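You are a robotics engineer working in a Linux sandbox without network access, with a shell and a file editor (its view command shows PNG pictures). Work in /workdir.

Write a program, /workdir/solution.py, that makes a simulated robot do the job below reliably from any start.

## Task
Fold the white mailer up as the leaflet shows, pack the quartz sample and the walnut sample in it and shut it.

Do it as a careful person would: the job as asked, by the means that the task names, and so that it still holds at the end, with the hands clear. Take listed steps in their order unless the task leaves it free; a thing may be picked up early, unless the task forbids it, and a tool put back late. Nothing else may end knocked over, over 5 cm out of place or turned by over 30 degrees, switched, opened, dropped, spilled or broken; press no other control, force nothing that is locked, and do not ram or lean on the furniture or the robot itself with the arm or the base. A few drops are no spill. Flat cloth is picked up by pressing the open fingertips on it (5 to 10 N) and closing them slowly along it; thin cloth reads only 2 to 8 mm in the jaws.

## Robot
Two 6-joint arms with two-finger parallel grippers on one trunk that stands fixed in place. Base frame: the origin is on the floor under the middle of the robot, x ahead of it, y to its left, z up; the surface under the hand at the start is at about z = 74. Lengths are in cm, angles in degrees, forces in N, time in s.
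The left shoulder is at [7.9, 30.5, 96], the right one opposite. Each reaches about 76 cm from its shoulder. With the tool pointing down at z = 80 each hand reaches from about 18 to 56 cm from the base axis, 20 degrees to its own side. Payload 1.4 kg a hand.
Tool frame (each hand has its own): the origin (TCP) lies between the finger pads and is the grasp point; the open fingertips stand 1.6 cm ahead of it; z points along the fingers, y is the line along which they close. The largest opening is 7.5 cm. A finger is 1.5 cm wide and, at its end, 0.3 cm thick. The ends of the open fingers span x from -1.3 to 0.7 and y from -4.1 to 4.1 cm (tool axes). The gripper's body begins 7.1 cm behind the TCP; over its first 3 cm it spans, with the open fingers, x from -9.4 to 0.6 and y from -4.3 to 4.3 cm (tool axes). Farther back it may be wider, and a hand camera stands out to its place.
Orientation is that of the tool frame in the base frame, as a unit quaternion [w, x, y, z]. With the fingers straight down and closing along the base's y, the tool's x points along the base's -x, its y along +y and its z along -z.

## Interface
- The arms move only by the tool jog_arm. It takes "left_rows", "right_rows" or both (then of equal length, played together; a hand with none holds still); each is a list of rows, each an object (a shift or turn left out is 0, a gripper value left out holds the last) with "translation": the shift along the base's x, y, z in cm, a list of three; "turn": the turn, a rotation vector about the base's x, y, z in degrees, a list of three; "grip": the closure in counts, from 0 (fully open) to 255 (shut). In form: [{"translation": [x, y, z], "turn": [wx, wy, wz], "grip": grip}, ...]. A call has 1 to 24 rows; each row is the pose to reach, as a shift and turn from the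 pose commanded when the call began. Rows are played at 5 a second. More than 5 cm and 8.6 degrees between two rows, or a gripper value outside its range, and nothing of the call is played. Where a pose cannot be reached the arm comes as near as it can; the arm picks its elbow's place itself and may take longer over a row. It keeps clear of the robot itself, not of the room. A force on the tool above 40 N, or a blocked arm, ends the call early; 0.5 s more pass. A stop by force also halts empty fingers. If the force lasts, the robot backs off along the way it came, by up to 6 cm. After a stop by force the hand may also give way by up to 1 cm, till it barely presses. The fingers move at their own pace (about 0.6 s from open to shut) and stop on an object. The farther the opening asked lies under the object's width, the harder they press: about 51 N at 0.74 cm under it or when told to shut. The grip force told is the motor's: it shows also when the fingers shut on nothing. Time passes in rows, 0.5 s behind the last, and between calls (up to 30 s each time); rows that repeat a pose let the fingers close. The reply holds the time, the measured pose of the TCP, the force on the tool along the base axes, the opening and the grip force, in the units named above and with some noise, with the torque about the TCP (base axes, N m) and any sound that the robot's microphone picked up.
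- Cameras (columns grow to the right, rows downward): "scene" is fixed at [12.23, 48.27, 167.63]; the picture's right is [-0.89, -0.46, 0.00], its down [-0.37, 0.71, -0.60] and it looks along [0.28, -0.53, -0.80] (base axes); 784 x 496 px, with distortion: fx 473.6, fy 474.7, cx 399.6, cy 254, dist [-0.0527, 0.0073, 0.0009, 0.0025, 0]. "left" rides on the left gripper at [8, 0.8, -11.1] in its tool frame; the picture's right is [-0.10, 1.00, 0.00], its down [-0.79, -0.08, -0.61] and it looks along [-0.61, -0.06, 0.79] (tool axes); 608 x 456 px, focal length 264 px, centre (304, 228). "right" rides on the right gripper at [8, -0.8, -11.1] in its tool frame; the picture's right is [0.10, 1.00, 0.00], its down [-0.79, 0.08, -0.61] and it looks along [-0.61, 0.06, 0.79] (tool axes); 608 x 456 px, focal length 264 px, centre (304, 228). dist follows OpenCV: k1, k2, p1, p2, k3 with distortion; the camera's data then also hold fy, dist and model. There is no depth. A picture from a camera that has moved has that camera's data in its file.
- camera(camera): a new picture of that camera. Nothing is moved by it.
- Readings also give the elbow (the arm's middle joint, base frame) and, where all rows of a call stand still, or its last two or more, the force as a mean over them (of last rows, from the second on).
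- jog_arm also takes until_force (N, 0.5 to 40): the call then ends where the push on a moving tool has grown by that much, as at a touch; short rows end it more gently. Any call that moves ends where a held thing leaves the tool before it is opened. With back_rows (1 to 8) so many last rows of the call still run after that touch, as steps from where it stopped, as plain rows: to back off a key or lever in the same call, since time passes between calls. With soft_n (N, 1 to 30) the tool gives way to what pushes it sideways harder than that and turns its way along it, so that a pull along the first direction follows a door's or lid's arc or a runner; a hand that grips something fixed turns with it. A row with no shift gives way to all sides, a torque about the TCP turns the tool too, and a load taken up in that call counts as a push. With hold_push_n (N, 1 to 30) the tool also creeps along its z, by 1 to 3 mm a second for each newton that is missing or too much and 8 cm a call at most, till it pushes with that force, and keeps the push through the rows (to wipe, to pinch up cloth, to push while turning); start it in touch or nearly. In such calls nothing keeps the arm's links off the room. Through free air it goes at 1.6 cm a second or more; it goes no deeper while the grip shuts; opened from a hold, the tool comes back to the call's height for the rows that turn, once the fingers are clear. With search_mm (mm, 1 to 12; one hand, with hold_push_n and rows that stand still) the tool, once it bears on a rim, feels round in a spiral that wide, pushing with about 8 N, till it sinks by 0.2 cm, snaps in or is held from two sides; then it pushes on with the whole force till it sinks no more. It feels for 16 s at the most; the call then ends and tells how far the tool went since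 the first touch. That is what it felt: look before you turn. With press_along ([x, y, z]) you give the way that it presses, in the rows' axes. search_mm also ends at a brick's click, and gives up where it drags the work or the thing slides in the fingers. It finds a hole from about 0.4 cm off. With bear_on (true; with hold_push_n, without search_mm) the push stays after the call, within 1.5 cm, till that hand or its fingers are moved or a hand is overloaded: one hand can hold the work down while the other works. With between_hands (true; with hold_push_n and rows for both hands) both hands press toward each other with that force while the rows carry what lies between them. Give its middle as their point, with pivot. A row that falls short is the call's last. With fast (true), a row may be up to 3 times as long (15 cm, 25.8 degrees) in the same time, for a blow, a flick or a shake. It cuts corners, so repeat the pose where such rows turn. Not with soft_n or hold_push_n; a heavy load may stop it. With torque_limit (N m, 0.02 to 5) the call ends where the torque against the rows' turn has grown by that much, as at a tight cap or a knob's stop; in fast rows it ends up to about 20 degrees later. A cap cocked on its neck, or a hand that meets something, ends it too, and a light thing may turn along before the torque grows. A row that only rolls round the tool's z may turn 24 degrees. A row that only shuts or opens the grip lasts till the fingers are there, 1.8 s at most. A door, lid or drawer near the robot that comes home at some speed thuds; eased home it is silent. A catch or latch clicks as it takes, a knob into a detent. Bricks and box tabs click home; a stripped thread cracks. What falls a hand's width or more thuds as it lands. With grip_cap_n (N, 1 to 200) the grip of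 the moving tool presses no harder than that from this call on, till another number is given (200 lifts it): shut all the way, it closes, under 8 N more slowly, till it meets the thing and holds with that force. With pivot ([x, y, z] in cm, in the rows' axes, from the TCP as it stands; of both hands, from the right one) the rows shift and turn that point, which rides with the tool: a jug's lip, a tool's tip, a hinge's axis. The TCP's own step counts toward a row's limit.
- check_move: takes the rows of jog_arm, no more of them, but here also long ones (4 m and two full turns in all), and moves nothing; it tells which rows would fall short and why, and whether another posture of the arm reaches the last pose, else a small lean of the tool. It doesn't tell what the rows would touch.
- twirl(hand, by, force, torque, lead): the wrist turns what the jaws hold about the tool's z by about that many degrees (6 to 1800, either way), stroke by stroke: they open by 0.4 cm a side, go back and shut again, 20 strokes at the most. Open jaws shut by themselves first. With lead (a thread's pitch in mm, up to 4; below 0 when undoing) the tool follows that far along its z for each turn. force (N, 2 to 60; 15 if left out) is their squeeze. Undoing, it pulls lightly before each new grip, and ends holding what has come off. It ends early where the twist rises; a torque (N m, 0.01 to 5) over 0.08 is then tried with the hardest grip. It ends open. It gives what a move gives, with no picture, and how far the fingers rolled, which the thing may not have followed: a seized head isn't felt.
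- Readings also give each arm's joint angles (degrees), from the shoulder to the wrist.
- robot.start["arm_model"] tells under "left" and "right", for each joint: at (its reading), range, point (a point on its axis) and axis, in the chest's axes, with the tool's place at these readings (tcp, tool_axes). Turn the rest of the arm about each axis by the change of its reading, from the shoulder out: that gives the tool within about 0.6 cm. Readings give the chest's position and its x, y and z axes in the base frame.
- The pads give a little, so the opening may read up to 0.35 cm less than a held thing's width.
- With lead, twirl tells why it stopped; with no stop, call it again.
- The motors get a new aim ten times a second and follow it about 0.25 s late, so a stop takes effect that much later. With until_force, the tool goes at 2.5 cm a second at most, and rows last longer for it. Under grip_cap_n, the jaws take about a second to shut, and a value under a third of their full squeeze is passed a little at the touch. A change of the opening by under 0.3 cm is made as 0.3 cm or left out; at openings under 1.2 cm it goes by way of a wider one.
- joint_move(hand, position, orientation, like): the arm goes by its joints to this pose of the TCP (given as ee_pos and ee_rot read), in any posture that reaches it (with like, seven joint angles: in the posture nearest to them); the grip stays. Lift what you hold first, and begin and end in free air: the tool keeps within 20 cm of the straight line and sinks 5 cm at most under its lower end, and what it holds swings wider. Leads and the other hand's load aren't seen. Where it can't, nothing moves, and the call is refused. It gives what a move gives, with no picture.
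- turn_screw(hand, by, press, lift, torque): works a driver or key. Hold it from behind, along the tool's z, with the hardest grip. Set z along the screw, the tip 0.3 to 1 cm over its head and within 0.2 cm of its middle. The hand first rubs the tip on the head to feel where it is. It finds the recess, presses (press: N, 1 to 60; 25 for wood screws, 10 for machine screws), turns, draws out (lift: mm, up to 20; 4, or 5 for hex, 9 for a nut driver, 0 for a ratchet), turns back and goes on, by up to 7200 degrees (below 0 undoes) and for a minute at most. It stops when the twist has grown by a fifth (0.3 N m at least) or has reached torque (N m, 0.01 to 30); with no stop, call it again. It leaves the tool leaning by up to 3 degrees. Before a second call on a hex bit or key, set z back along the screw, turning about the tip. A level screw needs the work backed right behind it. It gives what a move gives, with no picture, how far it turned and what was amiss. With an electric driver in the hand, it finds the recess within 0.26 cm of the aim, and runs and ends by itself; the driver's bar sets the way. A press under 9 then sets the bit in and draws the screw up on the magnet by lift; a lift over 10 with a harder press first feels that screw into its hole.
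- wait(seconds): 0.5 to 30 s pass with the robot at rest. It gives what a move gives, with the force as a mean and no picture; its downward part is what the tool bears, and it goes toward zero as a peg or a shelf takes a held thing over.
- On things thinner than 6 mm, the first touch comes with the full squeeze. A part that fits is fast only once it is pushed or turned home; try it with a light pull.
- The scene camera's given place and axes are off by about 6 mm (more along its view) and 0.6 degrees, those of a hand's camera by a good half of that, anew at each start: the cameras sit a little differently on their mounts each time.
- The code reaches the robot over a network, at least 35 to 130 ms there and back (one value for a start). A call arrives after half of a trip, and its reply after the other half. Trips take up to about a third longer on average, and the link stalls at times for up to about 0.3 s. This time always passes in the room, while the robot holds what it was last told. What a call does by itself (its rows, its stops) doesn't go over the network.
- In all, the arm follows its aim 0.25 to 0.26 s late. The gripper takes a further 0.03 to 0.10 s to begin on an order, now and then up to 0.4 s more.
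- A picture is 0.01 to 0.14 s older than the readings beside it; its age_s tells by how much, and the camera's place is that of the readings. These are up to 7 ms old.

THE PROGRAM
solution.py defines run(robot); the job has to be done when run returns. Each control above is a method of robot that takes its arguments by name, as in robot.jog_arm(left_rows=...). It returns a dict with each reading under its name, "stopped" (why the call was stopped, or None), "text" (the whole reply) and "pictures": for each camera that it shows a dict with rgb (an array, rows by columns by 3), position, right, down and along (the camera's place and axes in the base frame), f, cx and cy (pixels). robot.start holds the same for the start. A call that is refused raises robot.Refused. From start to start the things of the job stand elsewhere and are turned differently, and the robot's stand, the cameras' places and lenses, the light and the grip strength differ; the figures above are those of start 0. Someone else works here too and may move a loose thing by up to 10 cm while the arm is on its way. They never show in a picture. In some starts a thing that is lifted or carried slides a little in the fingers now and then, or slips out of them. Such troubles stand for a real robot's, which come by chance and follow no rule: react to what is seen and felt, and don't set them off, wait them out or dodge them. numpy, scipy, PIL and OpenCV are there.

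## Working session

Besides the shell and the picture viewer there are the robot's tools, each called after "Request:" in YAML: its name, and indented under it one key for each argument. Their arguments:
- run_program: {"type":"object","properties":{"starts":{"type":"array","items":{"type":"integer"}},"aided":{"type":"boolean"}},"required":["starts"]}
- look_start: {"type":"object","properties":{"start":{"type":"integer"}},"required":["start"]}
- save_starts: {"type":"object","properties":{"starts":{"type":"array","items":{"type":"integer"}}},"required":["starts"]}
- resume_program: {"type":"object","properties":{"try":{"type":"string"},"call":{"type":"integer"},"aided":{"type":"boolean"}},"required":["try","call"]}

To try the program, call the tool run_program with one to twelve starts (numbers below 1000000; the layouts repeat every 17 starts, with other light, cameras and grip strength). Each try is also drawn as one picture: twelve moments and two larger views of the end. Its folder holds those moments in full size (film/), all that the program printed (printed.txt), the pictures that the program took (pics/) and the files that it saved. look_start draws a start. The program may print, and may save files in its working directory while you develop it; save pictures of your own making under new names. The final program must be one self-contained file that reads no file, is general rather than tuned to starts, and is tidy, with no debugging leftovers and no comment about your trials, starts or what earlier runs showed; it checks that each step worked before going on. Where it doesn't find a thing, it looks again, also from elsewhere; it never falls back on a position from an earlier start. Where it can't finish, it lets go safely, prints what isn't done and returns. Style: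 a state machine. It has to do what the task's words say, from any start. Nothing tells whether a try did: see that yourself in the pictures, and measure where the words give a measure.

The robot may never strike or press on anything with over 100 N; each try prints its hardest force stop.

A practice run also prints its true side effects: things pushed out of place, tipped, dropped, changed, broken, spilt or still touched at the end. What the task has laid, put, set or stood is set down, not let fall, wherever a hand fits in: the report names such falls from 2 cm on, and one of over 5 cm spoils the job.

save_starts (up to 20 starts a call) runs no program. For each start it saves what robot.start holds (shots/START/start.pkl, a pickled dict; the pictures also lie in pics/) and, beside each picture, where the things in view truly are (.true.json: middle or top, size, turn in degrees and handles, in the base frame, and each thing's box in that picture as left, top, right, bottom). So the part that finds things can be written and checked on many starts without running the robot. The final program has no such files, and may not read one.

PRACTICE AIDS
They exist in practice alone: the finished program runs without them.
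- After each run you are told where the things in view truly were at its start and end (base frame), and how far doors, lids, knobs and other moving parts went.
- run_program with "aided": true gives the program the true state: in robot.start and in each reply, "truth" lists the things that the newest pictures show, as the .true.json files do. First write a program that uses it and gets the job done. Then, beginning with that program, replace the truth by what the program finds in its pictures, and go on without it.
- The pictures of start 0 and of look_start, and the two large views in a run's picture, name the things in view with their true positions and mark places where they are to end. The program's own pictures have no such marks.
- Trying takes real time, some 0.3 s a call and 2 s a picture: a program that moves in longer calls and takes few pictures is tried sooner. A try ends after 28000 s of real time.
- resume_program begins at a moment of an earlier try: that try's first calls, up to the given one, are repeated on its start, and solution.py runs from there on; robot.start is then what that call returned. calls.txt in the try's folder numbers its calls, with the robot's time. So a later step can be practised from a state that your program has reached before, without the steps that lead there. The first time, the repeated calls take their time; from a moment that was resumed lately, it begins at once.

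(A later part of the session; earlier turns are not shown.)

```bash
cd /workdir; cat src/62_samples.py src/65_drag.py src/70_walls.py
```

```text
class Packer(Explorer):
    """Moves the samples: first out of the way, later into the box."""

    @staticmethod
    def sample_grasps(frame):
        """Poses of jaws round a sample, the upright ones first."""
        grasps = []
        for lean, flip in itertools.product((0, 10, -10, 20, -20, 30, -30, 45, -45), (1, -1)):
            c, s = cos_sin(lean)
            axes = axes_from(frame[:3, :3] @ (s, 0, -c), flip * frame[:3, 0])
            grasps.append(pose(carry(frame, (0, 0, -0.5)) - axes @ TIP, axes))
        return grasps

    def holds_sample(self, hand):
        return self.rig.jaws[hand] == SHUT and abs(self.rig.opening(hand) - SAMPLE[1]) < 0.5

    def pick_up(self, hand, plan):
        """Take a hand's sample, after a look from just above it; the way on that plan gives for it."""
        for _ in range(4):
            expected = self.samples[hand]
            self.go(hand, raised(plan(hand, expected)[0], 7), OPEN)
            near = [frame for frame in self.samples_in([self.rig.look(hand)]) if apart(frame, expected)[0] < 13]
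            if not near:
                self.note_samples(self.look_round(next(self.lookouts)))
                continue
            self.samples[hand] = near[0]
            way = plan(hand, near[0])
            distance, angle = apart(raised(way[0], 7), self.rig.target[hand])
            if distance < 2.5 and angle < 15:
                break
        else:
            raise Setback('a sample does not stay in sight')
        self.move({hand: [raised(way[0], 3), way[0]]}, step=1.5)
        self.move({}, {hand: SHUT}, rest=3)
        self.trace('taken', [hand])
        if not self.holds_sample(hand):
            raise Setback('the jaws have missed a sample')
        self.holding.add(hand)
        return way

    def set_down(self, hand, way, opening):
        """Carry a sample along a way and let go at its end; if that is blocked, put it back."""
        rig = self.rig
        arrived = rig.move({hand: way[1:-1]}, step=2, rest=1) and self.holds_sample(hand)
        arrived = arrived and rig.move({hand: [raised(way[-1], 0.5), raised(way[-1], -0.1)]}, step=1, rest=2)
        self.trace('down', [hand])
        if not self.holds_sample(hand):
            raise Setback('a sample has slipped from the jaws')
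        if not arrived:
            reached = int(np.argmin([apart(tool, rig.tool(hand))[0] for tool in way]))
            self.move({hand: way[max(reached - 1, 0)::-1]}, step=2, rest=1)
            raise Setback("a sample's way is blocked")
        self.holding.discard(hand)
        self.move({}, {hand: opening}, rest=2)

    def way_aside(self, hand, frame):
        """The best grasp of a sample, and its way to the hand's end of the bench."""
        plans = []
        for grasp, yaw in itertools.product(self.sample_grasps(frame), range(-180, 180, 30)):
            if abs(wrap(yaw - yaw_of(frame))) < 100:
                spot = pose((max(self.edge + 9, 30), OWN_SIDE[hand] * 50, frame[2, 3]), rotation(Z * yaw))
                leave = spot @ inverse(frame) @ grasp
                merit = min(3, self.merit(hand, [raised(grasp, 7), grasp, leave]))
                plans.append((merit - apart(grasp, leave)[1] / 100 - abs(spot[1, 0]), grasp, leave))
        _, grasp, leave = max(plans, key=lambda plan: plan[0])
        return [grasp, raised(grasp, 1), raised(leave, 1), leave]

    def clear_samples(self):
        """Move the samples out of the blank's sweep."""
        for hand in HANDS:
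            if OWN_SIDE[hand] * self.samples[hand][1, 3] < 44:
                way = self.pick_up(hand, self.way_aside)
                self.set_down(hand, way, OPEN)
                self.samples[hand] = way[-1] @ inverse(way[0]) @ self.samples[hand]
                self.move({hand: [raised(way[-1], 7)]})

    def way_in(self, hand, frame):
        """The best grasp of a sample, and its way: low round the lid's wing, over the side wall and down."""
        box, out, plans = self.mailer.level().frame, -OWN_SIDE[hand], []
        level, over = CARD / 2 + SAMPLE[2] * (len(self.packed) + 0.5), WALL + SAMPLE[2] / 2 + 1.3
        for grasp, yaw, wide in itertools.product(self.sample_grasps(frame), (0, 180), (20, 23)):
            stops = [(out * wide, 12, 2), (out * wide, 1, 2), (out * 17, -1, 2), (out * 17, -1, over),
                     (0, -1, over), (0, -0.3, over - 1), (0, -0.3, level)]
            way = [grasp, raised(grasp, 1)] + [box @ pose(stop, rotation(Z * yaw)) @ inverse(frame) @ grasp for stop in stops]
            turn = apart(grasp, way[-1])[1]
            if turn < 150:
                merit = min(1.0, self.merit(hand, [raised(grasp, 7), *way[1:], between(way[2], way[3], 0.6)]))
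                plans.append((merit - turn / 500 - wide / 30, way))
        self.trace(f'plan {max(p[0] for p in plans):.2f}', ())
        return max(plans, key=lambda plan: plan[0])[1]

    def pack(self, hand):
        self.park(other(hand))
        way = self.pick_up(hand, self.way_in)
        self.set_down(hand, way, SAMPLE[1] + 0.7)
        self.packed.append(hand)
        del self.samples[hand]
        self.move({hand: [raised(way[-1], 1), way[-2], raised(way[-3], 1)]}, step=1.5)


BLANK_MIDDLE = np.array([0, 5.0, 0])
PRESS_SPOTS = np.array([(x, y, 0.0) for x, y in both_halves(
    [(4, -9.3), (12, -8.6), (13.2, -3), (13.2, 3), (19.5, -2), (19.5, 2), (12, 8.6), (11.2, 17.8), (4, 19), (3.5, 25.5)])])
CREEP = 1.15


class Dragger(Worker):
    """Slides the flat blank about under two fingertips."""

    def drag_blank(self):
        """Slide the blank to the open middle of the bench, turn it there, and slide a side flap out over the edge."""
        goal = Mailer.lying(self.edge + 11.7, np.interp(self.edge, (21, 22, 32), (18, 14, 11)), 185)
        clearing = np.array([max(38, self.edge + 13), 7, goal.centre[2]])
        for _ in range(10):
            middle, turn = carry(self.mailer.frame, BLANK_MIDDLE), wrap(goal.yaw - self.mailer.yaw)
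            shift = carry(goal.frame, BLANK_MIDDLE) - middle
            if abs(goal.centre[0] - self.mailer.centre[0]) < 1.1 and abs(shift[1]) < 2.5 and abs(turn) < 6:
                return
            if abs(turn) > 25:
                shift = clearing - middle
                turn = turn if np.linalg.norm(shift) < 8 else 0
            shift = shift * min(1.0, 16 / np.linalg.norm(shift))
            self.stroke(middle, CREEP * shift, np.clip(CREEP * turn, -60, 60))
            for hand in HANDS:
                self.overlook(hand, middle + shift)
            views = self.look()
            self.observe(views, guesses=[Mailer(find_blank(views).frame, self.mailer.angles)])
        raise Setback('the blank will not slide into place')

    def stroke_path(self, hand, middle, shift, turn):
        """The way of one hand's fingertips, on a flap well out to its side."""
        ideal, plans = middle + 16 * OWN_SIDE[hand] * heading(90 - turn / 2), []
        flat = PRESS_SPOTS[((PRESS_SPOTS[:, 1] < FLOOR_Y) | (self.mailer.angles['back'] < 8))
                           & ((PRESS_SPOTS[:, 1] > -FLOOR_Y) | (self.mailer.angles['front'] < 8))]
        for spot in sorted(carry(self.mailer.frame, flat), key=lambda p: np.linalg.norm(p - ideal))[:5]:
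            tips = [carry(turned(Z, middle, share * turn), spot) + share * shift for share in np.linspace(0, 1, 6)]
            for lean in (12, 25, 40):
                path = []
                for tip in tips:
                    toward = math.degrees(math.atan2(*(SHOULDER[hand][:3, 3] - tip)[1::-1]))
                    axes = leaning(toward - 25 * OWN_SIDE[hand], lean, toward)
                    path.append(pose((*tip[:2], BENCH - 0.2) - axes @ TIP, axes))
                inside = min(tip[0] for tip in tips) - self.edge - 1
                plans.append((min(2.0, inside, self.merit(hand, path)), path))
        return max(plans, key=lambda plan: plan[0])[1]

    def stroke(self, middle, shift, turn):
        """Press two fingertips on the blank and lead them on, aiming beyond by as much as the arms give way."""
        rig, paths = self.rig, {}
        for hand in HANDS:
            paths[hand] = self.stroke_path(hand, middle, shift, turn)
            self.go(hand, raised(paths[hand][0], 3), SHUT)
        self.move({hand: [raised(path[0], 1.2), path[0], path[0]] for hand, path in paths.items()}, step=1)
        self.trace('pressed')
        going = rig.move({hand: path[1:] for hand, path in paths.items()}, step=1.5)
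        for _ in range(4):
            short = {hand: (carry(path[-1], TIP) - carry(rig.tool(hand), TIP)) * (1, 1, 0) for hand, path in paths.items()}
            self.trace(f'short {list(short.values())}')
            if not going or max(map(np.linalg.norm, short.values())) < 0.7:
                break
            if max(np.linalg.norm(rig.strain(hand)) for hand in HANDS) > 5:
                break
            going = rig.move({hand: [moved(rig.target[hand], short[hand])] for hand in HANDS}, step=0.6, rest=1)
        ends = {hand: moved(rig.target[hand], -rig.strain(hand) * (1, 1, 0)) for hand in HANDS}
        self.move({hand: [raised(end, 0.3), raised(end, 1), raised(end, 3)] for hand, end in ends.items()}, step=1.2)


PINCH_X, PINCH_R = 1.5, 3.0
PUSH_X, PUSH_R, FORK = 2.2, 4.8, 5.0
TILT, LOW = 16, 26


class WallFolder(Worker):
    """Raises the back and front walls while a side flap points at the robot and the lid to its right."""

    def crosswise(self):
        """The stance with x away from the robot."""
        return Stance(self.mailer.level(), -1)

    @staticmethod
    def jaws_round_front(mailer, radius):
        """The left jaws' pose round the front wall, so far from its crease."""
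        at = Stance(Mailer(mailer.frames()['front']), -1)
        return at.hand((PINCH_X, -FLOOR_Y - radius, -0.6 + (radius - PINCH_R) * 0.15), (0, -72))

    def tip_blank(self):
        """Press the side flap down over the bench's edge, so that the blank tips up."""
        at, flat = self.crosswise(), self.mailer
        pivot = at.local((self.edge, flat.centre[1], BENCH))[0]
        spot = max(pivot - 3.5, -15.5)

        def tipped(tilt):
            return Mailer(turned(-Y, np.array([self.edge, 0, BENCH]), tilt) @ flat.frame, {**flat.angles, 'outer+': -7})
        self.go('left', self.jaws_round_front(tipped(TILT), 10), 4.0)
        depth = (pivot - spot) * math.tan(math.radians(TILT))
        presses = [[at.hand((spot, y, z), (lean, tilt), camera) for z in (1.8, -depth)]
                   for lean in (15, 25, 35, 45) for y in (0, 3) for tilt in (0, 12) for camera in (90, -90)]
        above, down = max(presses, key=lambda path: min(2.5, self.merit('right', path)))
        self.go('right', above, SHUT)
        self.confirm()
        self.holding.add('right')
        for _ in range(4):
            self.move({'right': [down]}, step=0.7, rest=2)
            self.observe(self.look(), guesses=[tipped(tilt) for tilt in range(4, 31, 4)])
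            tilt = math.degrees(math.acos(self.mailer.frame[2, 2]))
            if 12 < tilt < 25:
                return above
            down = raised(down, (tilt - TILT) * 0.05)
        raise Setback('the blank does not tip')

    def take_front(self):
        """Take the front wall by its faces."""
        at, flat, above = self.crosswise(), self.mailer, None
        if flat.angles['front'] < LOW:
            above = self.tip_blank()
        else:
            self.go('left', self.jaws_round_front(flat, 9), 3.0)
        self.move({'left': [self.jaws_round_front(self.mailer, radius) for radius in (9, PINCH_R)]}, step=1)
        self.move({}, {'left': SHUT}, rest=3)
        self.trace('pinched')
        if self.rig.opening('left') < 0.1:
            raise Setback('the jaws have missed the front wall')
        self.holding.add('left')
        if above is not None:
            self.move({'right': [above, withdrawn(above, 6)]}, step=1.5)
            self.holding.discard('right')
        c, s = cos_sin(LOW)
        self.move({'left': [at.hand((PINCH_X, -FLOOR_Y - PINCH_R * c, 0.4 + PINCH_R * s), (0, LOW - 90))]}, step=1, turn=4)
        self.see_held(flat)

    def see_held(self, place):
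        """Observe the blank while its front wall is held low: the stiff crease may lift the floor a little."""
        self.mailer = place.folded({'front': LOW})
        self.overlook('right', place.centre)
        lifted = place.moved(turned(X, PANELS['back'].crease, -5))
        self.observe(self.look(), {'front': (), 'back': ()},
                     [self.mailer, lifted.folded({'front': LOW - 5, 'back': place.angles['back'] + 5})])

    def start_back(self):
        """Start the back wall's crease: pin that wall to the bench and swing the floor up."""
        if self.mailer.angles['back'] > 35:
            return
        place = Mailer.lying(max(41.5, self.edge + 11), 11, 180)
        self.move({'left': [self.grip_on('left')(place, LOW)]}, step=1.5, turn=4, rest=1)
        self.see_held(place)
        grip, place, at = self.grip_on('left'), self.mailer.level().folded({'back': 0}), self.crosswise()

        def swung(angle):
            return grip(place.moved(turned(X, PANELS['back'].crease, -angle)), max(3, LOW - angle))

        def pin(height):
            return at.hand((PINCH_X, FLOOR_Y + 1.8, height), (0, 45))
        top = next((a for a in (92, 88, 84) if joint_margin(self.rig.arm('left').joints(swung(a))) > 6), 80)
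        self.go('right', pin(2.5), SHUT)
        self.move({'right': [pin(-1.0)]}, step=0.8, rest=1)
        self.trace('pinned')
        self.move({'left': [swung(angle) for angle in np.linspace(0, top, 22)]})
        self.rig.wait(5)
        self.trace(f'swung {top}')
        self.move({'left': [swung(angle) for angle in np.linspace(top, 50, 8)]})
        self.move({'right': [pin(0.5), pin(1.5), withdrawn(pin(2), 22)]})
        self.move({'left': [swung(angle) for angle in np.linspace(50, 0, 10)]})
        self.mailer = place.folded({'back': 48, 'front': LOW})
        self.observe(self.look(), {'back': (30, 40, 56), 'front': ()})
        if self.mailer.angles['back'] < 30:
            raise Setback('the back wall has not taken its crease')

    def push_pose(self, wall, angle, depth, opening=SHUT):
        """A fingertip behind a wall that stands at this angle; toward the end it bears down by depth."""
        at, way = self.crosswise(), PANELS[wall].outward[1]
        y, z = behind(angle, PUSH_R, np.interp(angle, (50, 145), (0.2 if opening else 0.35, -0.35)))
        tip = (PUSH_X, way * (FLOOR_Y + y), z - depth * np.interp(angle, (130, 145), (0, 1)))
        lean = np.interp(angle, (45, 100, 120, 145), (40, 40, 50, 35) if opening else (76, 70, 58, 38))
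        return by_finger(at.hand(tip, (0, way * lean)), opening, at.axes[:, 1] * way)

    def crease_wall(self, wall, push):
        """Push a wall over, a little farther each time, till it springs back to just short of upright."""
        depth = 0.8
        for _ in range(5):
            if self.mailer.angles[wall] > 85:
                return
            push(depth)
            self.mailer = self.mailer.folded({wall: 84})
            self.survey({'front': (), 'back': (), wall: (62, 74, 92)})
            depth += min(1.0, (87.5 - self.mailer.angles[wall]) * 0.15)
        raise Setback(f'the {wall} wall will not stay up')

    def push_back(self, depth):
        grip, place = self.grip_on('left'), self.mailer.level().moved(pose(-0.3 * Z))
        angles = np.linspace(self.mailer.angles['back'] - 4, 145, 20)
        self.go('right', withdrawn(self.push_pose('back', angles[0], 0), 2), SHUT)
        self.move({'right': [self.push_pose('back', angle, depth) for angle in angles],
                   'left': [grip(place, np.interp(angle, (45, 60, 90, 125), (30, 60, 60, LOW))) for angle in angles]})
        self.rig.wait(7)
        self.trace('held')
        self.move({'right': [self.push_pose('back', angle, depth) for angle in np.linspace(145, 70, 12)]})
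        self.mailer = self.mailer.level().folded({'front': LOW})

    def raise_back(self):
        self.crease_wall('back', self.push_back)

    def start_front(self):
        """Turn the front wall up in the jaws, and let go of it."""
        grip, place = self.grip_on('left'), self.mailer.level().moved(pose(-0.2 * Z))
        self.move({'left': [grip(place, angle) for angle in np.linspace(LOW, 107, 18)]})
        self.rig.wait(6)
        self.move({'left': [grip(place, angle) for angle in np.linspace(107, 62, 8)]})
        self.let_go('left')
        self.mailer = self.mailer.folded({'front': 60})
        self.survey({'front': (40, 52), 'back': ()})
        if self.mailer.angles['front'] < 35:
            raise Setback('the front wall has not taken its crease')

    def push_front(self, depth):
        """Bring the front wall upright in the jaws, open them and push on, against a finger behind the box."""
        at, rest = self.crosswise(), self.mailer.angles['front']

        def pinch(angle):
            y, z = behind(angle, PUSH_R, 0)
            return at.hand((PUSH_X, -FLOOR_Y - y, z), (0, angle - 90))

        def foot(angle):
            return at.hand((PUSH_X, FLOOR_Y + np.interp(angle, (100, 135), (0.1, -0.5)), 1.0), (0, 58))

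        def sweep(angles):
            self.move({'left': [self.push_pose('front', angle, depth, FORK) for angle in angles],
                       'right': [foot(angle) for angle in angles]})
        self.go('right', withdrawn(foot(0), 2), SHUT)
        self.go('left', withdrawn(pinch(rest), 4), 3.0)
        self.confirm()
        self.move({'left': [pinch(rest)], 'right': [withdrawn(foot(0), 0.4)]}, step=1)
        self.move({}, {'left': SHUT}, rest=3)
        self.move({'left': [raised(pinch(angle), -0.2) for angle in np.linspace(rest, 100, 8)], 'right': [foot(0)]})
        self.trace('upright')
        widths = np.linspace(0.5, FORK, 6)
        self.move({'left': [by_finger(pinch(100), width, -at.axes[:, 1]) for width in widths]}, {'left': widths})
        self.move({'left': [self.push_pose('front', 100, 0, FORK)]}, turn=4)
        sweep(np.linspace(100, 145, 12))
        self.rig.wait(7)
        self.trace('held')
        sweep(np.linspace(145, 70, 12))
        self.move({hand: [withdrawn(self.rig.target[hand], 5)] for hand in HANDS})

    def raise_front(self):
        self.crease_wall('front', self.push_front)
```

```bash
cd /workdir; cat src/75_sides.py src/80_lid.py src/85_run.py
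```

```text
WORKER = {1: 'right', -1: 'left'}
HOLD_X, HOLD_R, EAR_R = -2.8, 3.4, 4.3
ROLL_X, ROLL_LEAN = 20.5, 28


class SideFolder(Worker):
    """Makes the side walls while the front wall faces the robot: one hand holds that wall, the other folds."""

    def wall_grasp(self, side, x, lean, camera):
        """A pose of jaws round the front wall, from above."""
        angle = self.mailer.angles['front']
        y, z = behind(angle, HOLD_R + (len(self.packed) > 1), 0)
        return Stance(self.mailer, side).hand((x, -FLOOR_Y - y, z), (lean, angle - 90), camera)

    def pinch_wall(self, hand, tool):
        self.go(hand, raised(tool, 4.5), 3.5)
        self.confirm()
        self.move({hand: [tool]}, step=1.2)
        self.move({}, {hand: SHUT}, rest=3)
        if self.rig.opening(hand) < 0.1:
            raise Setback('the jaws have missed the front wall')
        self.holding.add(hand)
        return self.grip_on(hand)

    def slide_box(self, goal):
        """Slide the box by its front wall to the goal, with a new hold where the wrist runs out of play."""
        for _ in range(4):
            start = self.mailer
            distance, angle = apart(start.frame, goal.frame)
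            if distance < 2 and angle < 6:
                return
            boxes = [Mailer(between(start.frame, goal.frame, share), start.angles) for share in np.linspace(0, 1, 19)]
            plans = []
            for hand, x, lean, camera in itertools.product(HANDS, (-2.8, 2.8), (0, -20, 20), (0, 180)):
                tools = [box.frame @ inverse(start.frame) @ self.wall_grasp(1, x, lean, camera) for box in boxes]
                merits = [self.merit(hand, [tool], box) for tool, box in zip(tools, boxes)]
                count = next((k for k, merit in enumerate(merits) if merit < 1), len(merits))
                plans.append((count + min(merits[:count] + [3]) / 4, count, hand, tools[0]))
            _, count, hand, tool = max(plans, key=lambda plan: plan[0])
            if count < 3:
                break
            grip = self.pinch_wall(hand, tool)
            self.move({hand: [grip(box, start.angles['front']) for box in boxes[:count]]}, rest=2)
            self.mailer = boxes[count - 1]
            self.let_go(hand)
            self.survey({'front': (), 'back': ()})
        raise Setback('the box will not slide into place')

    def face_front(self, y):
        self.slide_box(Mailer.lying(max(37.0, self.edge + 7.5), y, -90))

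    def hold(self, side):
        """Hold the box down by its front wall, leaning away from one side; the hand's pose for a lift of that side."""
        hand, place = WORKER[-side], self.mailer
        grip = self.pinch_wall(hand, self.wall_grasp(side, HOLD_X, -35, 180))
        self.held_at, self.held_place = carry(grip(place, 88), TIP), place

        def holder(tilt):
            tilted = place.moved(turned(-side * Y, -side * FLOOR_X * X, tilt))
            return raised(grip(tilted, 88), -depth * max(0.0, 1 - tilt / 3))
        depth = self.bear_down(hand, grip(place, 88), 15)
        self.holder = holder

    def held_box(self, hand):
        """The box where the hand that holds it has taken it."""
        shift = carry(self.rig.tool(hand), TIP) - self.held_at
        return Mailer(moved(self.held_place.frame, shift * (1, 1, 0)), self.mailer.angles)

    def unhold(self, side):
        hand = WORKER[-side]
        self.move({hand: [moved(self.rig.target[hand], -self.rig.strain(hand))]}, step=0.5)
        self.let_go(hand)

    def fold_ear(self, side, wall):
        """Push an ear round from the side, the back one from under the lid's wing."""
        at, hand, way = Stance(self.mailer, side), WORKER[side], PANELS[wall].outward[1]
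        lean, height, swing, end = {'back': (58, 2.6, (-8, -42), 146), 'front': (45, 3.3, (-10, 8), 138)}[wall]
        crease_y = FLOOR_Y + behind(self.mailer.angles[wall], height, 0)[0]

        def push(angle):
            (c, s), gap = cos_sin(angle), np.interp(angle, (0, 150), (0.7, -0.3))
            back = at.axes @ heading(np.interp(angle, (20, 150), swing))
            back = back * cos_sin(lean)[1] + Z * cos_sin(lean)[0]
            axes = axes_from(-back, -Z if wall == 'front' else np.cross(back, Z) * side)
            tip = (EAR_X + EAR_R * c + gap * s, way * (crease_y - EAR_R * s + gap * c), height)
            return pose(at.point(tip) - axes @ TIP, axes)
        name = f'{wall} ear{SIDES[side]}'
        start = self.mailer.angles[name] - 30
        self.go(hand, push(start), SHUT)
        self.move({hand: [push(angle) for angle in np.linspace(start, end, 34)]})
        self.rig.wait(6)
        self.trace('held')
        self.move({hand: [push(angle) for angle in np.linspace(end, 70, 10)] + [withdrawn(push(70), 3)]})
        self.mailer = self.mailer.folded({name: 85})

    def fold_ears(self):
        for hand in HANDS:
            self.park(hand)
        self.face_front(4)
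        for side, tag in SIDES.items():
            for _ in range(4):
                walls = [wall for wall in ('back', 'front') if self.mailer.angles[f'{wall} ear{tag}'] < 72]
                if not walls:
                    break
                self.hold(side)
                for wall in walls:
                    self.fold_ear(side, wall)
                self.unhold(side)
                self.survey({'front': (), 'back': (), **{f'{wall} ear{tag}': (0, 45, 65) for wall in walls}})
            else:
                raise Setback('an ear will not stay in')

    def stand_back_wall(self, side):
        """Nudge the back wall upright from behind, so that its ears lie low enough for the rims."""
        at, hand = Stance(self.mailer, side), WORKER[side]

        def push(angle):
            y, z = behind(angle, 5.0, 0.15)
            return at.hand((8.0, FLOOR_Y + y, z), (45, 12), -90) @ pose(-0.6 * X)
        self.go(hand, push(60), SHUT)
        self.move({hand: [push(angle) for angle in np.linspace(60, 91, 10)]}, rest=3)
        self.trace('nudged')
        self.move({hand: [push(angle) for angle in np.linspace(91, 65, 8)]})
        self.mailer = self.mailer.folded({'back': 87})

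    def roll_side(self, side):
        """Get under the side flap, raise it and roll its inner wall over the ears."""
        at, hand, mate = Stance(self.mailer, side), WORKER[side], WORKER[-side]

        def contact(outer, bend, gap=0.2):
            frames = Mailer(pose(Z * CARD / 2), {'outer+': outer, 'rim+': bend / 2, 'inner+': bend / 2}).frames()
            return carry(frames['inner+'], (np.interp(bend, (110, 150), (ROLL_X, 21.9)), 0, -gap))

        def jaws(upper, lean, opening):
            """The pose with the upper fingertip at a point."""
            (c, s), (forward, back) = cos_sin(lean), cos_sin(ROLL_LEAN)
            axes = axes_from(at.axes @ (-s * forward, back, -c * forward), at.axes @ (-s * back, -forward, -c * back))
            return pose(at.point(upper + opening / 2 * np.array([c, 0, -s])) - axes @ TIP, axes)

        def straddle(bend):
            """Jaws with one fingertip on the inner wall and one on the outer."""
            upper = contact(90, bend, 0.4)
            x, _, z = np.array([FLOOR_X + CARD / 2, 0, np.interp(bend, (56, 90, 155), (4.9, 4.4, 1.3))]) - upper
            lean = max(0.0, math.degrees(math.atan2(-z, x)))
            push = np.interp(bend, (56, 120, 160), (0.3, 0.7, 0.3))
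            return moved(jaws(upper, lean, math.hypot(x, z)), -push * at.axes[:, 0]), math.hypot(x, z)

        def play(steps, **options):
            self.move({hand: [tool for tool, _ in steps]}, {hand: [width for _, width in steps]}, **options)
        under = np.array([ROLL_X + 0.3, 0, 1.3])
        self.go(hand, jaws(under + 5 * X, 60, 0), SHUT)
        self.move({mate: [self.holder(tilt) for tilt in range(0, 12)]}, rest=1)
        self.move({hand: [jaws(under, 60, 0)]}, step=1)
        self.move({mate: [self.holder(tilt) for tilt in range(11, -1, -1)],
                   hand: [jaws(under + (contact(20, 12) - under) * share, 60, 0) for share in np.linspace(0, 1, 12)]})
        self.trace('lowered')
        at = Stance(self.held_box(mate), side)
        outers = np.linspace(20, 84, 22)
        play([(jaws(contact(outer, outer * 0.62), np.interp(outer, (60, 84), (60, 48)), width), width)
              for outer, width in zip(outers, np.interp(outers, (35, 55), (0, 5.6)))] + [straddle(56)], rest=1)
        self.rig.wait(3)
        self.trace('upright')
        play([straddle(bend) for bend in np.linspace(56, 120, 20)])
        self.trace('bend 120')
        play([straddle(bend) for bend in np.linspace(120, 160, 20)])
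        self.trace('bend 160')
        self.mailer = self.held_box(mate).folded({name + SIDES[side]: 90 for name in ('outer', 'rim', 'inner')})

    def lock_side(self, side):
        """Pinch the double wall till its tabs stand over their slots, drag them in, and seat the rim."""
        rig, at, hand = self.rig, Stance(self.mailer, side), WORKER[side]

        def jaws(x, z):
            return at.hand((x, 0, z), (0, -ROLL_LEAN), -90)
        self.move({hand: [jaws(x, 1.25) for x in (8.9, 9.2, 9.5)]}, {hand: [2.0, 1.0, SHUT]}, rest=3)
        self.trace('pinched')
        middle = at.local(carry(rig.tool(hand), TIP))[0]
        rig.heard.clear()
        for _ in range(3):
            self.move({hand: [jaws(middle, 1.3), jaws(middle, 2.0)]}, {hand: 1.6}, rest=1)
            self.move({}, {hand: SHUT}, rest=8, grip_cap_n=16)
            self.trace('light')
            for height in (1.2, 0.8, 0.4):
                self.move({hand: [jaws(middle, height)]}, step=0.4, rest=1)
                self.trace('dragged')
                if rig.heard.count('click') > 1:
                    break
            self.move({hand: [jaws(middle, at.local(carry(rig.tool(hand), TIP))[2])]}, grip_cap_n=200)
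            if 'click' in rig.heard:
                break
        else:
            raise Setback('the tabs do not click home')
        self.move({hand: [rig.target[hand], jaws(middle, WALL + 1.6)]}, {hand: 2.5}, step=1.5)
        self.move({hand: [jaws(middle - 0.15, WALL + 1.6)]}, {hand: SHUT}, rest=2)
        self.trace('above')
        self.bear_down(hand, jaws(middle - 0.15, WALL + 0.4), 20)
        rig.wait(2)
        self.trace('seated')
        self.move({hand: [jaws(middle, WALL + 4)]})

    def make_sides(self):
        for side in (-1, 1):
            if side not in self.locked:
                self.face_front(4)
                self.hold(side)
                if not self.locked:
                    self.stand_back_wall(side)
                self.roll_side(side)
                self.lock_side(side)
                self.unhold(side)
                self.survey({'front': (), 'back': (), 'outer' + SIDES[side]: (55,)})
                if self.mailer.angles['outer' + SIDES[side]] < 80:
                    raise Setback('a side wall has sprung open')
                self.locked.append(side)


WING_R, WING_Z = 4.3, 11.6
TUCK, FORK_LEAN = 5.82, 55


class Closer(SideFolder, WallFolder):
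    """Creases the tuck flap and the wings, and shuts the lid."""

    def fold_wing(self, side):
        """Push a wing round from behind till it nearly lies on the lid."""
        hand, name, place = WORKER[side], 'wing' + SIDES[side], self.held_box(WORKER[-side])
        at, lean = Stance(place, side), 68

        def push(angle):
            (c, s), gap = cos_sin(angle), np.interp(angle, (0, 150), (0.7, -0.2))
            back = at.axes @ heading(np.interp(angle, (20, 150), (-8, -42))) * cos_sin(lean)[1] + Z * cos_sin(lean)[0]
            axes = axes_from(-back, np.cross(back, Z) * side)
            crease = carry(place.frames()['lid'], (side * WING_X, 11.95 + WING_Z - WALL, 0))
            tip = crease + at.axes @ (WING_R * c + gap * s, -WING_R * s + gap * c, 0)
            return pose(tip - axes @ TIP, axes)
        start = place.angles[name] - 30
        self.go(hand, push(start), SHUT)
        self.move({hand: [push(angle) for angle in np.linspace(start, 160, 44)]})
        self.rig.wait(6)
        self.trace('held')
        self.move({hand: [push(angle) for angle in np.linspace(160, 70, 12)] + [withdrawn(push(70), 3)]})
        self.mailer = place.folded({name: 88})

    def fold_wings(self):
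        self.face_front(0)
        for side in (-1, 1):
            name = 'wing' + SIDES[side]
            for _ in range(4):
                if self.mailer.angles[name] > 76:
                    break
                self.hold(side)
                self.fold_wing(side)
                self.unhold(side)
                self.survey({'lid': (), name: (0, 45, 68)})
            else:
                raise Setback('a wing will not stay in')

    def on_lid(self, panel, radius, lid, tuck=0, gap=0.0):
        """A point outside the lid or the tuck flap, so far from its crease, as crosswise() counts places."""
        frame = self.mailer.level().folded({'lid': lid, 'tuck': tuck}).frames()[panel]
        return self.crosswise().local(carry(frame, PANELS[panel].crease + (0, radius, -CARD / 2 - gap)))

    def lower_lid(self):
        """Bring the lid down, its wings inside the side walls, while a fingertip stops the front wall."""
        self.slide_box(Mailer.lying(max(38.0, self.edge + 12), 7, 180))
        at, hand, mate = self.crosswise(), 'right', 'left'
        stop = at.hand((0, -FLOOR_Y, 5.0), (0, -68))

        def push(angle, gap=0.0):
            tip = self.on_lid('lid', np.interp(angle, (0, 40), (10.2, 8.8)), angle, gap=gap)
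            return at.hand(tip, (0, np.interp(angle, (0, 90), (58, 20))))
        start = self.mailer.angles['lid']
        self.go(mate, withdrawn(stop, 2), SHUT)
        self.go(hand, push(start, 2.5), SHUT)
        self.confirm()
        self.move({mate: [stop], hand: [push(start, 0.6)]}, step=1)
        self.trace('stopped')
        self.move({hand: [push(angle) for angle in np.linspace(start, 62, 32)]})
        self.trace('lid 62')
        self.move({mate: [withdrawn(stop, 8)]})
        self.move({hand: [push(angle) for angle in np.linspace(62, 90, 12)]})
        self.rig.wait(5)
        self.trace('down')
        self.move({hand: [push(angle) for angle in np.linspace(90, 45, 10)] + [push(45, 2.5)]})
        self.mailer = self.mailer.folded({'lid': 52})
        self.survey({'lid': (20, 36, 44, 60)})
        if self.mailer.angles['lid'] < 40:
            raise Setback('the lid has not taken its crease')

    def back_up(self):
        """Set two fingertips behind the back wall."""
        at, hand = self.crosswise(), 'right'
        if hand in self.holding:
            return
        stops = [at.hand((0, FLOOR_Y + 0.35, 5.3), (0, lean), camera) for lean in (72, 62, 50) for camera in (90, -90)]
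        stop = max(stops, key=lambda tool: min(1.5, self.merit(hand, [withdrawn(tool, 2), tool])))
        self.go(hand, withdrawn(stop, 2), 6.0)
        self.move({hand: [stop]}, step=1)
        self.holding.add(hand)

    def lead_tuck(self, jaws, way):
        """Take the jaws through states of the lid and the flap, aiming beyond by what the two hands give way."""
        rig, at, backer, tucker = self.rig, self.crosswise(), 'right', 'left'
        for a, b in zip(way, way[1:]):
            give = np.clip((rig.strain(tucker) - rig.strain(backer)) @ at.axes[:, 1], 0, 1.5) * at.axes[:, 1]
            rows = [jaws(*state) for state in np.linspace(a, b, 7)[1:]]
            self.move({tucker: [moved(tool, give) for tool, _ in rows]}, {tucker: [width for _, width in rows]})
            self.trace(str(np.round(b)))

    def crease_tuck(self):
        """Catch the tuck flap's end under the fingers' slanted edges, bend it down and push it toward the hinge."""
        self.back_up()
        at, hand = self.crosswise(), 'left'

        def jaws(lid, tuck, lean):
            return at.hand(self.on_lid('tuck', TUCK, lid, tuck), (0, -lean), -90) @ pose((1.6, 0, 1.05)), 5.0
        start = self.mailer.angles['lid'], self.mailer.angles['tuck'], 0
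        self.go(hand, moved(jaws(*start)[0], at.axes @ (0, -2, 2.5)), 5.0)
        self.lead_tuck(jaws, [start, start, (88, 0, 0), (87, 40, 0), (83, 50, 28), (68, 70, 32), (55, 90, 32), (44, 108, 32)])
        self.rig.wait(4)
        self.trace('held')
        rows = [jaws(*state)[0] for state in np.linspace((44, 108, 32), (58, 55, 32), 10)]
        self.move({hand: rows + [moved(rows[-1], at.axes @ (0, -3, 1))]})
        self.mailer = self.mailer.folded({'lid': 50, 'tuck': 62})
        self.survey({'lid': (42, 58), 'tuck': (0, 25, 45)})
        if self.mailer.angles['tuck'] < 45:
            raise Setback('the tuck flap has not taken its crease')

    def tuck_in(self):
        """Push the tuck flap in with one finger, and with the other press its crease down till it is behind the wall."""
        self.back_up()
        at, hand = self.crosswise(), 'left'
        across = np.array([0, *cos_sin(FORK_LEAN)])

        def jaws(lid, tuck, radius, slack):
            lower = self.on_lid('tuck', radius, lid, tuck)
            width = (self.on_lid('tuck', 0, lid, tuck) - lower) @ across + slack
            return at.hand(lower + across * width / 2, (0, -FORK_LEAN)), width
        start = self.mailer.angles['lid'], self.mailer.angles['tuck'], 4.2, 2.0
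        tool, width = jaws(*start)
        self.go(hand, withdrawn(tool, 2.5), width)
        self.lead_tuck(jaws, [start, start, (52, 82, 4.2, 2.0), (52, 100, 4.2, 1.8), (50, 112, 4.2, 1.2), (52, 113, 4.2, 0),
                              (62, 112, 3.5, 0), (72, 104, 2.2, 0)])
        self.move({hand: [withdrawn(self.rig.target[hand], 4)]}, step=0.8)
        self.mailer = self.mailer.folded({'lid': 68, 'tuck': 100})
        self.survey({'lid': (52, 60, 76), 'tuck': (66, 85)})
        if self.mailer.angles['lid'] < 60 or self.mailer.angles['tuck'] < 88:
            raise Setback('the tuck flap is not behind the front wall')

    def press_lid(self):
        at, hand = self.crosswise(), 'left'

        def press(angle, gap=0.0):
            return at.hand(self.on_lid('lid', 9.3, angle, gap=gap), (0, -10))
        self.go(hand, press(self.mailer.angles['lid'], 2.5), SHUT)
        self.move({hand: [press(angle) for angle in np.linspace(self.mailer.angles['lid'], 90, 6)]}, step=1)
        self.bear_down(hand, press(90), 15)
        self.rig.wait(6)
        self.trace('pressed')
        self.move({hand: [press(90, 5)]}, step=1)
        self.mailer = self.mailer.folded({'lid': 90, 'tuck': 90})
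        self.holding.clear()
        self.survey({'lid': (55, 70, 80), 'tuck': ()})
        if self.mailer.angles['lid'] < 87:
            raise Setback('the lid does not stay shut')



# ------------------------------------------------------------------ the state machine

# For each state: what it is for, the state after it, and the state after a setback.
STATES = {
    'explore': ('find the things on the bench', 'clear_samples', 'explore'),
    'clear_samples': ('move the samples aside', 'drag_blank', 'clear_samples'),
    'drag_blank': ('slide the blank to the edge', 'take_front', 'drag_blank'),
    'take_front': ('take hold of the front wall', 'start_back', 'drag_blank'),
    'start_back': ('crease the back wall', 'raise_back', 'drag_blank'),
    'raise_back': ('raise the back wall', 'start_front', 'drag_blank'),
    'start_front': ('crease the front wall', 'raise_front', 'drag_blank'),
    'raise_front': ('raise the front wall', 'fold_ears', 'raise_front'),
    'fold_ears': ('fold the ears in', 'make_sides', 'fold_ears'),
    'make_sides': ('roll and lock the side walls', 'pack_samples', 'make_sides'),
    'pack_samples': ('pack the samples', 'fold_wings', 'pack_samples'),
    'fold_wings': ("fold the lid's wings in", 'lower_lid', 'fold_wings'),
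    'lower_lid': ('crease the lid', 'crease_tuck', 'lower_lid'),
    'crease_tuck': ('crease the tuck flap', 'tuck_in', 'crease_tuck'),
    'tuck_in': ('tuck the flap in', 'press_lid', 'tuck_in'),
    'press_lid': ('shut the lid', None, 'press_lid'),
}
TRIES = 4


class Job(Closer, Dragger, Packer):

    def pack_samples(self):
        for hand in HANDS:
            if hand not in self.packed:
                self.slide_box(Mailer.lying(max(41, self.edge + 16), -3 * OWN_SIDE[hand], -90 + 38 * OWN_SIDE[hand]))
                self.pack(hand)
                self.survey()

    def release(self):
        """Take the strain off both hands, open them and draw them back."""
        rig = self.rig
        self.holding.clear()
        for hand in HANDS:
            opening = min(OPEN, rig.opening(hand) + 2) if rig.opening(hand) > 0.1 else SHUT
            rig.move({hand: [rig.tool(hand)]}, step=1, grip_cap_n=200)
            rig.move({}, {hand: opening}, rest=3)
            if self.room(hand).clearance([rig.joints(hand)])[0] < 2:
                rig.move({hand: [withdrawn(rig.target[hand], 4)]}, step=1)

    def run(self, state='explore'):
        setbacks = dict.fromkeys(STATES, 0)
        while state:
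            try:
                self.trace('STATE ' + state)
                getattr(self, state)()
                state = STATES[state][1]
            except (Setback, self.rig.robot.Refused) as setback:
                self.trace(f'SETBACK {setback}')
                setbacks[state] += 1
                if setbacks[state] >= self.tries:
                    break
                self.release()
                state = STATES[state][2]
                self.survey()
        for hand in HANDS:
            self.park(hand)
        return state
```

```bash
cd /workdir; cat dev/dbg2.py dev/aid2.py dev/c17.py dev/mkstate.py dev/o2.py dev/bench.py; cat /tmp/a.py
```

```text
# ---- dev only
import pickle
LOG = []; OUT = []; HIDE = False
KNOWN = ('stopped','text','time_s','pictures','truth','chest position','chest axes','taken')
def out(*a):
    OUT.append(' '.join(str(x) for x in a)); open('out.txt', 'w').write('\n'.join(OUT) + '\n')
np.set_printoptions(suppress=True, precision=2, linewidth=220, formatter={'float_kind': lambda v: f'{v:.3g}'})
class Spy:
    def __init__(s, robot): s.r = robot; s.start = robot.start; s.Refused = robot.Refused; s.n = 0; s.truth = {t['name']: t for t in robot.start.get('truth') or []}; s.fresh = set(s.truth); s.t = 0; s.rig = None; s.job = None
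    def __getattr__(s, name):
        def f(**k):
            before = s.job.snapshot() if s.job else None
            r = getattr(s.r, name)(**k); s.n += 1; s.t = r.get('time_s', s.t)
            if r.get('truth') is not None: s.fresh = {t['name'] for t in r['truth']}; s.truth.update({t['name']: t for t in r['truth']})
            LOG.append(dict(kind=name, n=s.n, args={a: b for a, b in k.items() if not a.endswith('rows')}, reply=dict(r), rows={a: b[-1] for a, b in k.items() if a.endswith('rows')}, before=before))
            if name != 'camera':
                extra = {a: b for a, b in r.items() if a not in KNOWN and not any(a.endswith(e) for e in ('ee_pos','ee_rot','contact_force','moment','opening','grasp_force','joint angles','elbow','mean force',"tool's z of"))}
                if extra or r.get('stopped'): out('   !', s.n, (r.get('stopped') or '')[:90], str({a: b for a, b in extra.items() if not a.startswith('stopped')})[:200])
            return r
        return f
TN = {'front wall':'front','back wall':'back','lid':'lid','tuck flap':'tuck'}
for _w, _t in (('right','+'),('left','-')):
    TN.update({f'{_w} front ear':'front ear'+_t, f'{_w} back ear':'back ear'+_t, f'{_w} outer wall':'outer'+_t, f'{_w} wall top':'rim'+_t, f'{_w} inner wall':'inner'+_t, f'{_w} lid wing':'wing'+_t})
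def short(n): return ''.join(w[0] for w in n[:-1].split()) + n[-1] if n[-1] in '+-' else n
def true_angles(T): return {TN[n[13:]]: t['now'] for n, t in T.items() if 'now' in t and n[13:] in TN}
def true_mailer(T):
    m = T['white mailer']; return Mailer.lying(*m['centre'][:2], m['yaw'], true_angles(T))
def show(g, tag='', hands=()):
    s = g.robot; m = s.truth.get('white mailer'); txt = ''
    if m: txt = f"{m['centre']} y{m['yaw']} t{m['tilt']}{'' if 'white mailer' in s.fresh else '?'} " + ' '.join(f"{short(TN[n[13:]])}={t['now']:.0f}{'' if n in s.fresh else '?'}" for n, t in s.truth.items() if 'now' in t and abs(t['now']) > 1.5 and not (TN[n[13:]][:3] not in ('lid', 'tuc', 'win') and HIDE and abs(t['now'] - 90) < 4.5))
    for h in hands: txt += f" | {h[0]} s{g.strain(h).round(1)} F{g.force(h).round()} o{g.opening(h)}"
    out(f'[{s.n} t={s.t:.0f}] {tag}: {txt}')
def dev_run(robot, main):
    spy = Spy(robot); LOG.append(dict(kind='start', n=0, reply=dict(robot.start)))
    try: main(spy)
    finally: pickle.dump(LOG, open('log.pkl', 'wb'))
class Aid:
    fit = None
    def trace(s, tag, hands=HANDS):
        if tag == 'seen':
            m = s.fit.mailer; out(f"      seen {m.centre.round(1)} y{m.yaw:.1f} t{math.degrees(math.acos(min(1, m.frame[2, 2]))):.0f} " + ' '.join(f'{short(n)}={a:.0f}' for n, a in m.angles.items() if abs(a) > 1.5 and not (HIDE and n[:3] not in ('lid', 'tuc', 'win') and abs(a - 90) < 4.5)), f'({s.fit.share():.2f} of {len(s.fit.sure)})'); hands = ()
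        show(s.rig, tag, hands)
    def snapshot(s):
        if s.mailer is None: return None
        return dict(errors=s.rig.calibration.errors.round(3).tolist(), frame=s.mailer.frame.round(5).tolist(), angles={k: round(float(a), 1) for k, a in s.mailer.angles.items()}, edge=s.edge, packed=list(s.packed), locked=list(s.locked), command={h: c.round(5).tolist() for h, c in s.rig.command.items()}, target={h: c.round(5).tolist() for h, c in s.rig.target.items()}, holding=list(s.holding), jaws={h: float(j) for h, j in s.rig.jaws.items()}, samples={k: f.round(4).tolist() for k, f in s.samples.items()}, clutter=[(k, int(np.flatnonzero(r)[0]), int(np.flatnonzero(r)[-1])) for k, r in enumerate(s.clutter == 0) if r.any()])
    def save(s):
        out('SAVE', s.rig.robot.n); open(f'state{s.rig.robot.n}.txt', 'w').write('STATE=' + repr(s.snapshot()) + '\n')
    def restore(s):
        s.rig.calibration = Calibration(np.array(STATE['errors'])); s.mailer = Mailer(np.array(STATE['frame']), STATE['angles']); s.edge = STATE['edge']; s.packed = list(STATE["packed"]); s.locked = list(STATE["locked"]); s.holding.update(STATE.get('holding', ()))
        s.rig.command = {h: np.array(c) for h, c in STATE['command'].items()}; s.rig.target = {h: np.array(c) for h, c in STATE['target'].items()}; s.rig.jaws = STATE['jaws']; s.samples = {k: np.array(f) for k, f in STATE['samples'].items()}
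        m = np.zeros(GRID.shape[:2], bool)
        for k, a, b in STATE['clutter']: m[k, a:b + 1] = True
        s.clutter = distance_map(m)
    def peek(s, tag, cameras=('left', 'right')):
        for c in cameras: s.rig.robot.camera(camera=c)
        s.trace(tag)
def make(robot, *bases):
    J = type('J', (Aid, *bases), {})(robot); robot.job = J
    if 'STATE' in globals(): J.restore()
    return J
def run(robot):
    def guarded(spy):
        try: main(spy)
        except Exception as e:
            import traceback; out('FAIL', repr(e), [f'{t.name}:{t.lineno}' for t in traceback.extract_tb(e.__traceback__)][2:])
        for c in CAMERAS: spy.camera(camera=c)
    dev_run(robot, guarded)
HIDE = True
def main(robot):
    J = make(robot, Job); J.tries = 1
    trace = J.trace
    def t(tag, hands=HANDS):
        if tag.startswith('STATE'): out(tag); J.save(); return
        if tag.startswith('SETBACK'):
            import traceback, sys; out([f'{t.name}:{t.lineno}' for t in traceback.extract_tb(sys.exc_info()[2])][1:])
            trace(tag, hands)
            if J.tries == 1: raise RuntimeError('stop')
            return
        trace(tag, hands)
        if tag in ('down', 'taken') and hands != HANDS:
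            T = robot.truth; B = inverse(true_mailer(T).frame)
            out('    ', [(n, T[n + ' sample']['centre'], carry(B, T[n + ' sample']['centre']).round(1), T[n + ' sample']['tilt']) for n in ('quartz', 'walnut') if n + ' sample' in T])
    J.trace = t
    out('END', J.run(globals().get('FROM', 'explore'))); J.rig.wait(10); J.peek('end')
# mkstate.py RUN n : the program's state after its call n -> /tmp/state.txt; prints the try's call number
exec(open('/workdir/dev/o2.py').read())
L=load(sys.argv[1]); n=int(sys.argv[2]); e=[e for e in L if e['n']==n+1][0]
open('/tmp/state.txt','w').write('STATE='+repr(e['before'])+'\n')
d=sorted(glob.glob(f'/workdir/runs/{sys.argv[1]}*'))[-1]; total=len(open(d+'/calls.txt').read().strip().split('\n'))
print(d.split('/')[-1],'call',total-L[-1]['n']+n)
import sys,glob,pickle,time
for _f in sorted(glob.glob('/workdir/src/[1-6]*.py')): exec(compile(open(_f).read(),_f,'exec'))
exec(open('/workdir/dev/dbg2.py').read())
def load(pat):
    return pickle.load(open(sorted(glob.glob(f'/workdir/runs/{pat}*'))[-1]+'/log.pkl','rb'))
class Fake:
    def __init__(s,start): s.start=start; s.Refused=Exception
def views_of(L,cal=None,lo=0,hi=1e9):
    g=Rig(Fake(L[0]['reply'])); V=[]; T={t['name']:t for t in L[0]['reply'].get('truth') or []}
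    if cal: g.calibration=cal
    for e in L[1:]:
        r=e['reply']; T.update({t['name']:t for t in r.get('truth') or []})
        if e['kind']=='camera':
            if lo<=e['n']<=hi: c=e['args']['camera']; v=g.view(c,r['pictures'][c]); v.n=e['n']; v.truth=dict(T); v.reply=g.reply; v.before=e.get('before'); V.append(v)
        elif 'left_ee_pos' in r: g.reply=r
    return V
def overlay(v,m,scale=1,reach=3):
    im=cv2.resize(v.rgb,None,fx=scale,fy=scale,interpolation=cv2.INTER_CUBIC); c=cv2.resize(v.clear,None,fx=scale,fy=scale)
    im[cv2.morphologyEx((c>.5).astype('u1'),cv2.MORPH_GRADIENT,np.ones((2,2)))>0]=(0,120,255)
    e=Edges(v,m); o,s=e.search(reach)
    for p,a,b in zip(e.pixels,o,s): cv2.circle(im,tuple((((p+.5)*scale-.5)*16).astype(int)),24,(0,200,0) if b>.5 and abs(a)<1.5 else (255,200,0) if b>.5 else (255,0,0),-1,cv2.LINE_AA,4)
    cv2.putText(im,f'{getattr(v,"n","")} {v.camera}',(4,14),0,.5,(255,0,255),1)
    return im
def sheet(ims,cols=2,name='a.png',scale=1):
    ims=[np.dstack([i]*3) if i.ndim==2 else i for i in ims]
    h=max(i.shape[0] for i in ims); w=max(i.shape[1] for i in ims); M=np.zeros((h*-(-len(ims)//cols),w*cols,3),'u1')
    for k,i in enumerate(ims): M[k//cols*h:k//cols*h+i.shape[0],k%cols*w:k%cols*w+i.shape[1]]=i
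    cv2.imwrite('/workdir/pics/'+name,cv2.resize(M,None,fx=scale,fy=scale,interpolation=cv2.INTER_AREA)[...,::-1])
def state_of(pat,n=None):
    d=sorted(glob.glob(f'/workdir/runs/{pat}*'))[-1]; f=f'{d}/state{n}.txt' if n else sorted(glob.glob(d+'/state*.txt'))[0]
    return eval(open(f).read()[6:])
def cal_of(pat): return Calibration(np.array(state_of(pat)['errors']))
def brief(m): return f"{m.centre.round(1)} y{m.yaw:.1f} t{math.degrees(math.acos(min(1,m.frame[2,2]))):.1f} "+' '.join(f'{short(n)}={a:.0f}' for n,a in m.angles.items() if abs(a)>1.2)
def calib(V,guess):
    errors=np.zeros((3,18))
    for h in HANDS: errors[CAMERAS.index(h),12:15]=mount_shift([v for v in V if v.camera==h])
    c=Calibration(errors)
    for v in V: v.place(c)
    return Fit(V,guess,c,ON_BENCH,{},(30,20,12,8,5,3,2),True)
exec(open('/workdir/dev/o2.py').read())
def groups(pat):
    L=load(pat); cal=Calibration(np.array(L[-1]['before']['errors'])); V=views_of(L,cal,55,L[-1]['n']-3); G=[]
    for a,b,c in zip(V,V[1:],V[2:]):
        if (a.camera,b.camera,c.camera)==CAMERAS and c.n==a.n+2 and c.truth['white mailer']['tilt']<1: G.append([a,b,c])
    return cal,G
def bench(pat,step=2,verbose=False):
    cal,G=groups(pat); rnd=np.random.default_rng(0); R=[]
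    for g in G[::step]:
        t=true_mailer(g[-1].truth); free=[n for n,a in t.angles.items() if abs(a)>14 and n[:3] not in('out','rim','inn') and not('ear' in n and t.angles['outer'+n[-1]]>60) and not(n[:4]=='wing' and t.angles['lid']>30)]
        guess=Mailer(t.frame@shifted(rnd.normal(size=6)*(.5,.5,0,0,0,2)),{n:a+(n in free)*rnd.normal()*4 for n,a in t.angles.items()})
        f=Fit(g,guess,cal,ON_BENCH,{n:8. if n in free else 1.*(abs(a)>5) for n,a in t.angles.items()})
        w=Fit(g,t.moved(pose((4,3,0))),cal,ON_BENCH*.05,{},reaches=(4,2))
        d=f.mailer.centre-t.centre; he=[f.mailer.angles[n]-t.angles[n] for n in free] or [0]
        R.append((g[0].n,f.share(),w.share(),d[0],d[1],wrap(f.mailer.yaw-t.yaw),max(he,key=abs)))
        if verbose: print(np.round(R[-1],2),free[int(np.argmax(np.abs(he)))] if free else '')
    R=np.array(R); late=R[R[:,0]>170]
    for r in (R[R[:,0]<=170],late):
        if len(r): print(pat,len(r),'share min/mean %.2f %.2f wrong max %.2f'%(r[:,1].min(),r[:,1].mean(),r[:,2].max()),'mean',r[:,3:].mean(0).round(2),'sd',r[:,3:].std(0).round(2),'max',np.abs(r[:,3:]).max(0).round(2))
exec(open('/workdir/dev/bench.py').read())
bench('051_start0')
old_init=View.__init__
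def init(s,*a):
    old_init(s,*a); r,b=(cv2.GaussianBlur(s.rgb[...,k].astype(np.float32),(0,0),.7) for k in (0,2))
    k=np.percentile(((b+1)/(r+1))[r>50][::7],20); s.k=k
    s.blue=b-MIX*k*r
View.__init__=init
def search(self, reach):
        if not len(self.points): return np.zeros(0), np.zeros(0)
        steps = np.arange(-reach - 1.5, reach + 1.6, 0.5)
        pixels = self.pixels[:, None] + self.normal[:, None] * steps[:, None]
        profile = self.view.sample(self.view.blue, pixels)
        clear = self.view.sample(self.view.clear, pixels) > 0.99
        inner, outer = profile[:, :-4], profile[:, 4:]
        drop = (inner - outer) * (clear[:, :-4] & clear[:, 4:])
        contrast = drop / (np.maximum(inner,0) + C)
        offsets = steps[2:-2]
        peak = (drop[:, 1:-1] >= drop[:, :-2]) & (drop[:, 1:-1] >= drop[:, 2:])
        sure = np.clip((contrast[:, 1:-1] - A) / B, 0, 1) * peak
        best = (sure * (1 - 0.5 * (offsets[1:-1] / reach) ** 2)).argmax(1)
        rows = np.arange(len(best))
        a, b, c = (drop[rows, best + k] for k in range(3))
        fine = np.clip(0.5 * (a - c) / (a - 2 * b + c - 1e-6), -1, 1)
        return offsets[best + 1] + 0.5 * fine, sure[rows, best]
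Edges.search=search
for MIX,C,A,B in ((1,20,.08,.15),(.85,20,.06,.15),(.7,20,.05,.15)):
    print(MIX,C,A,B); bench('051_start0')
```

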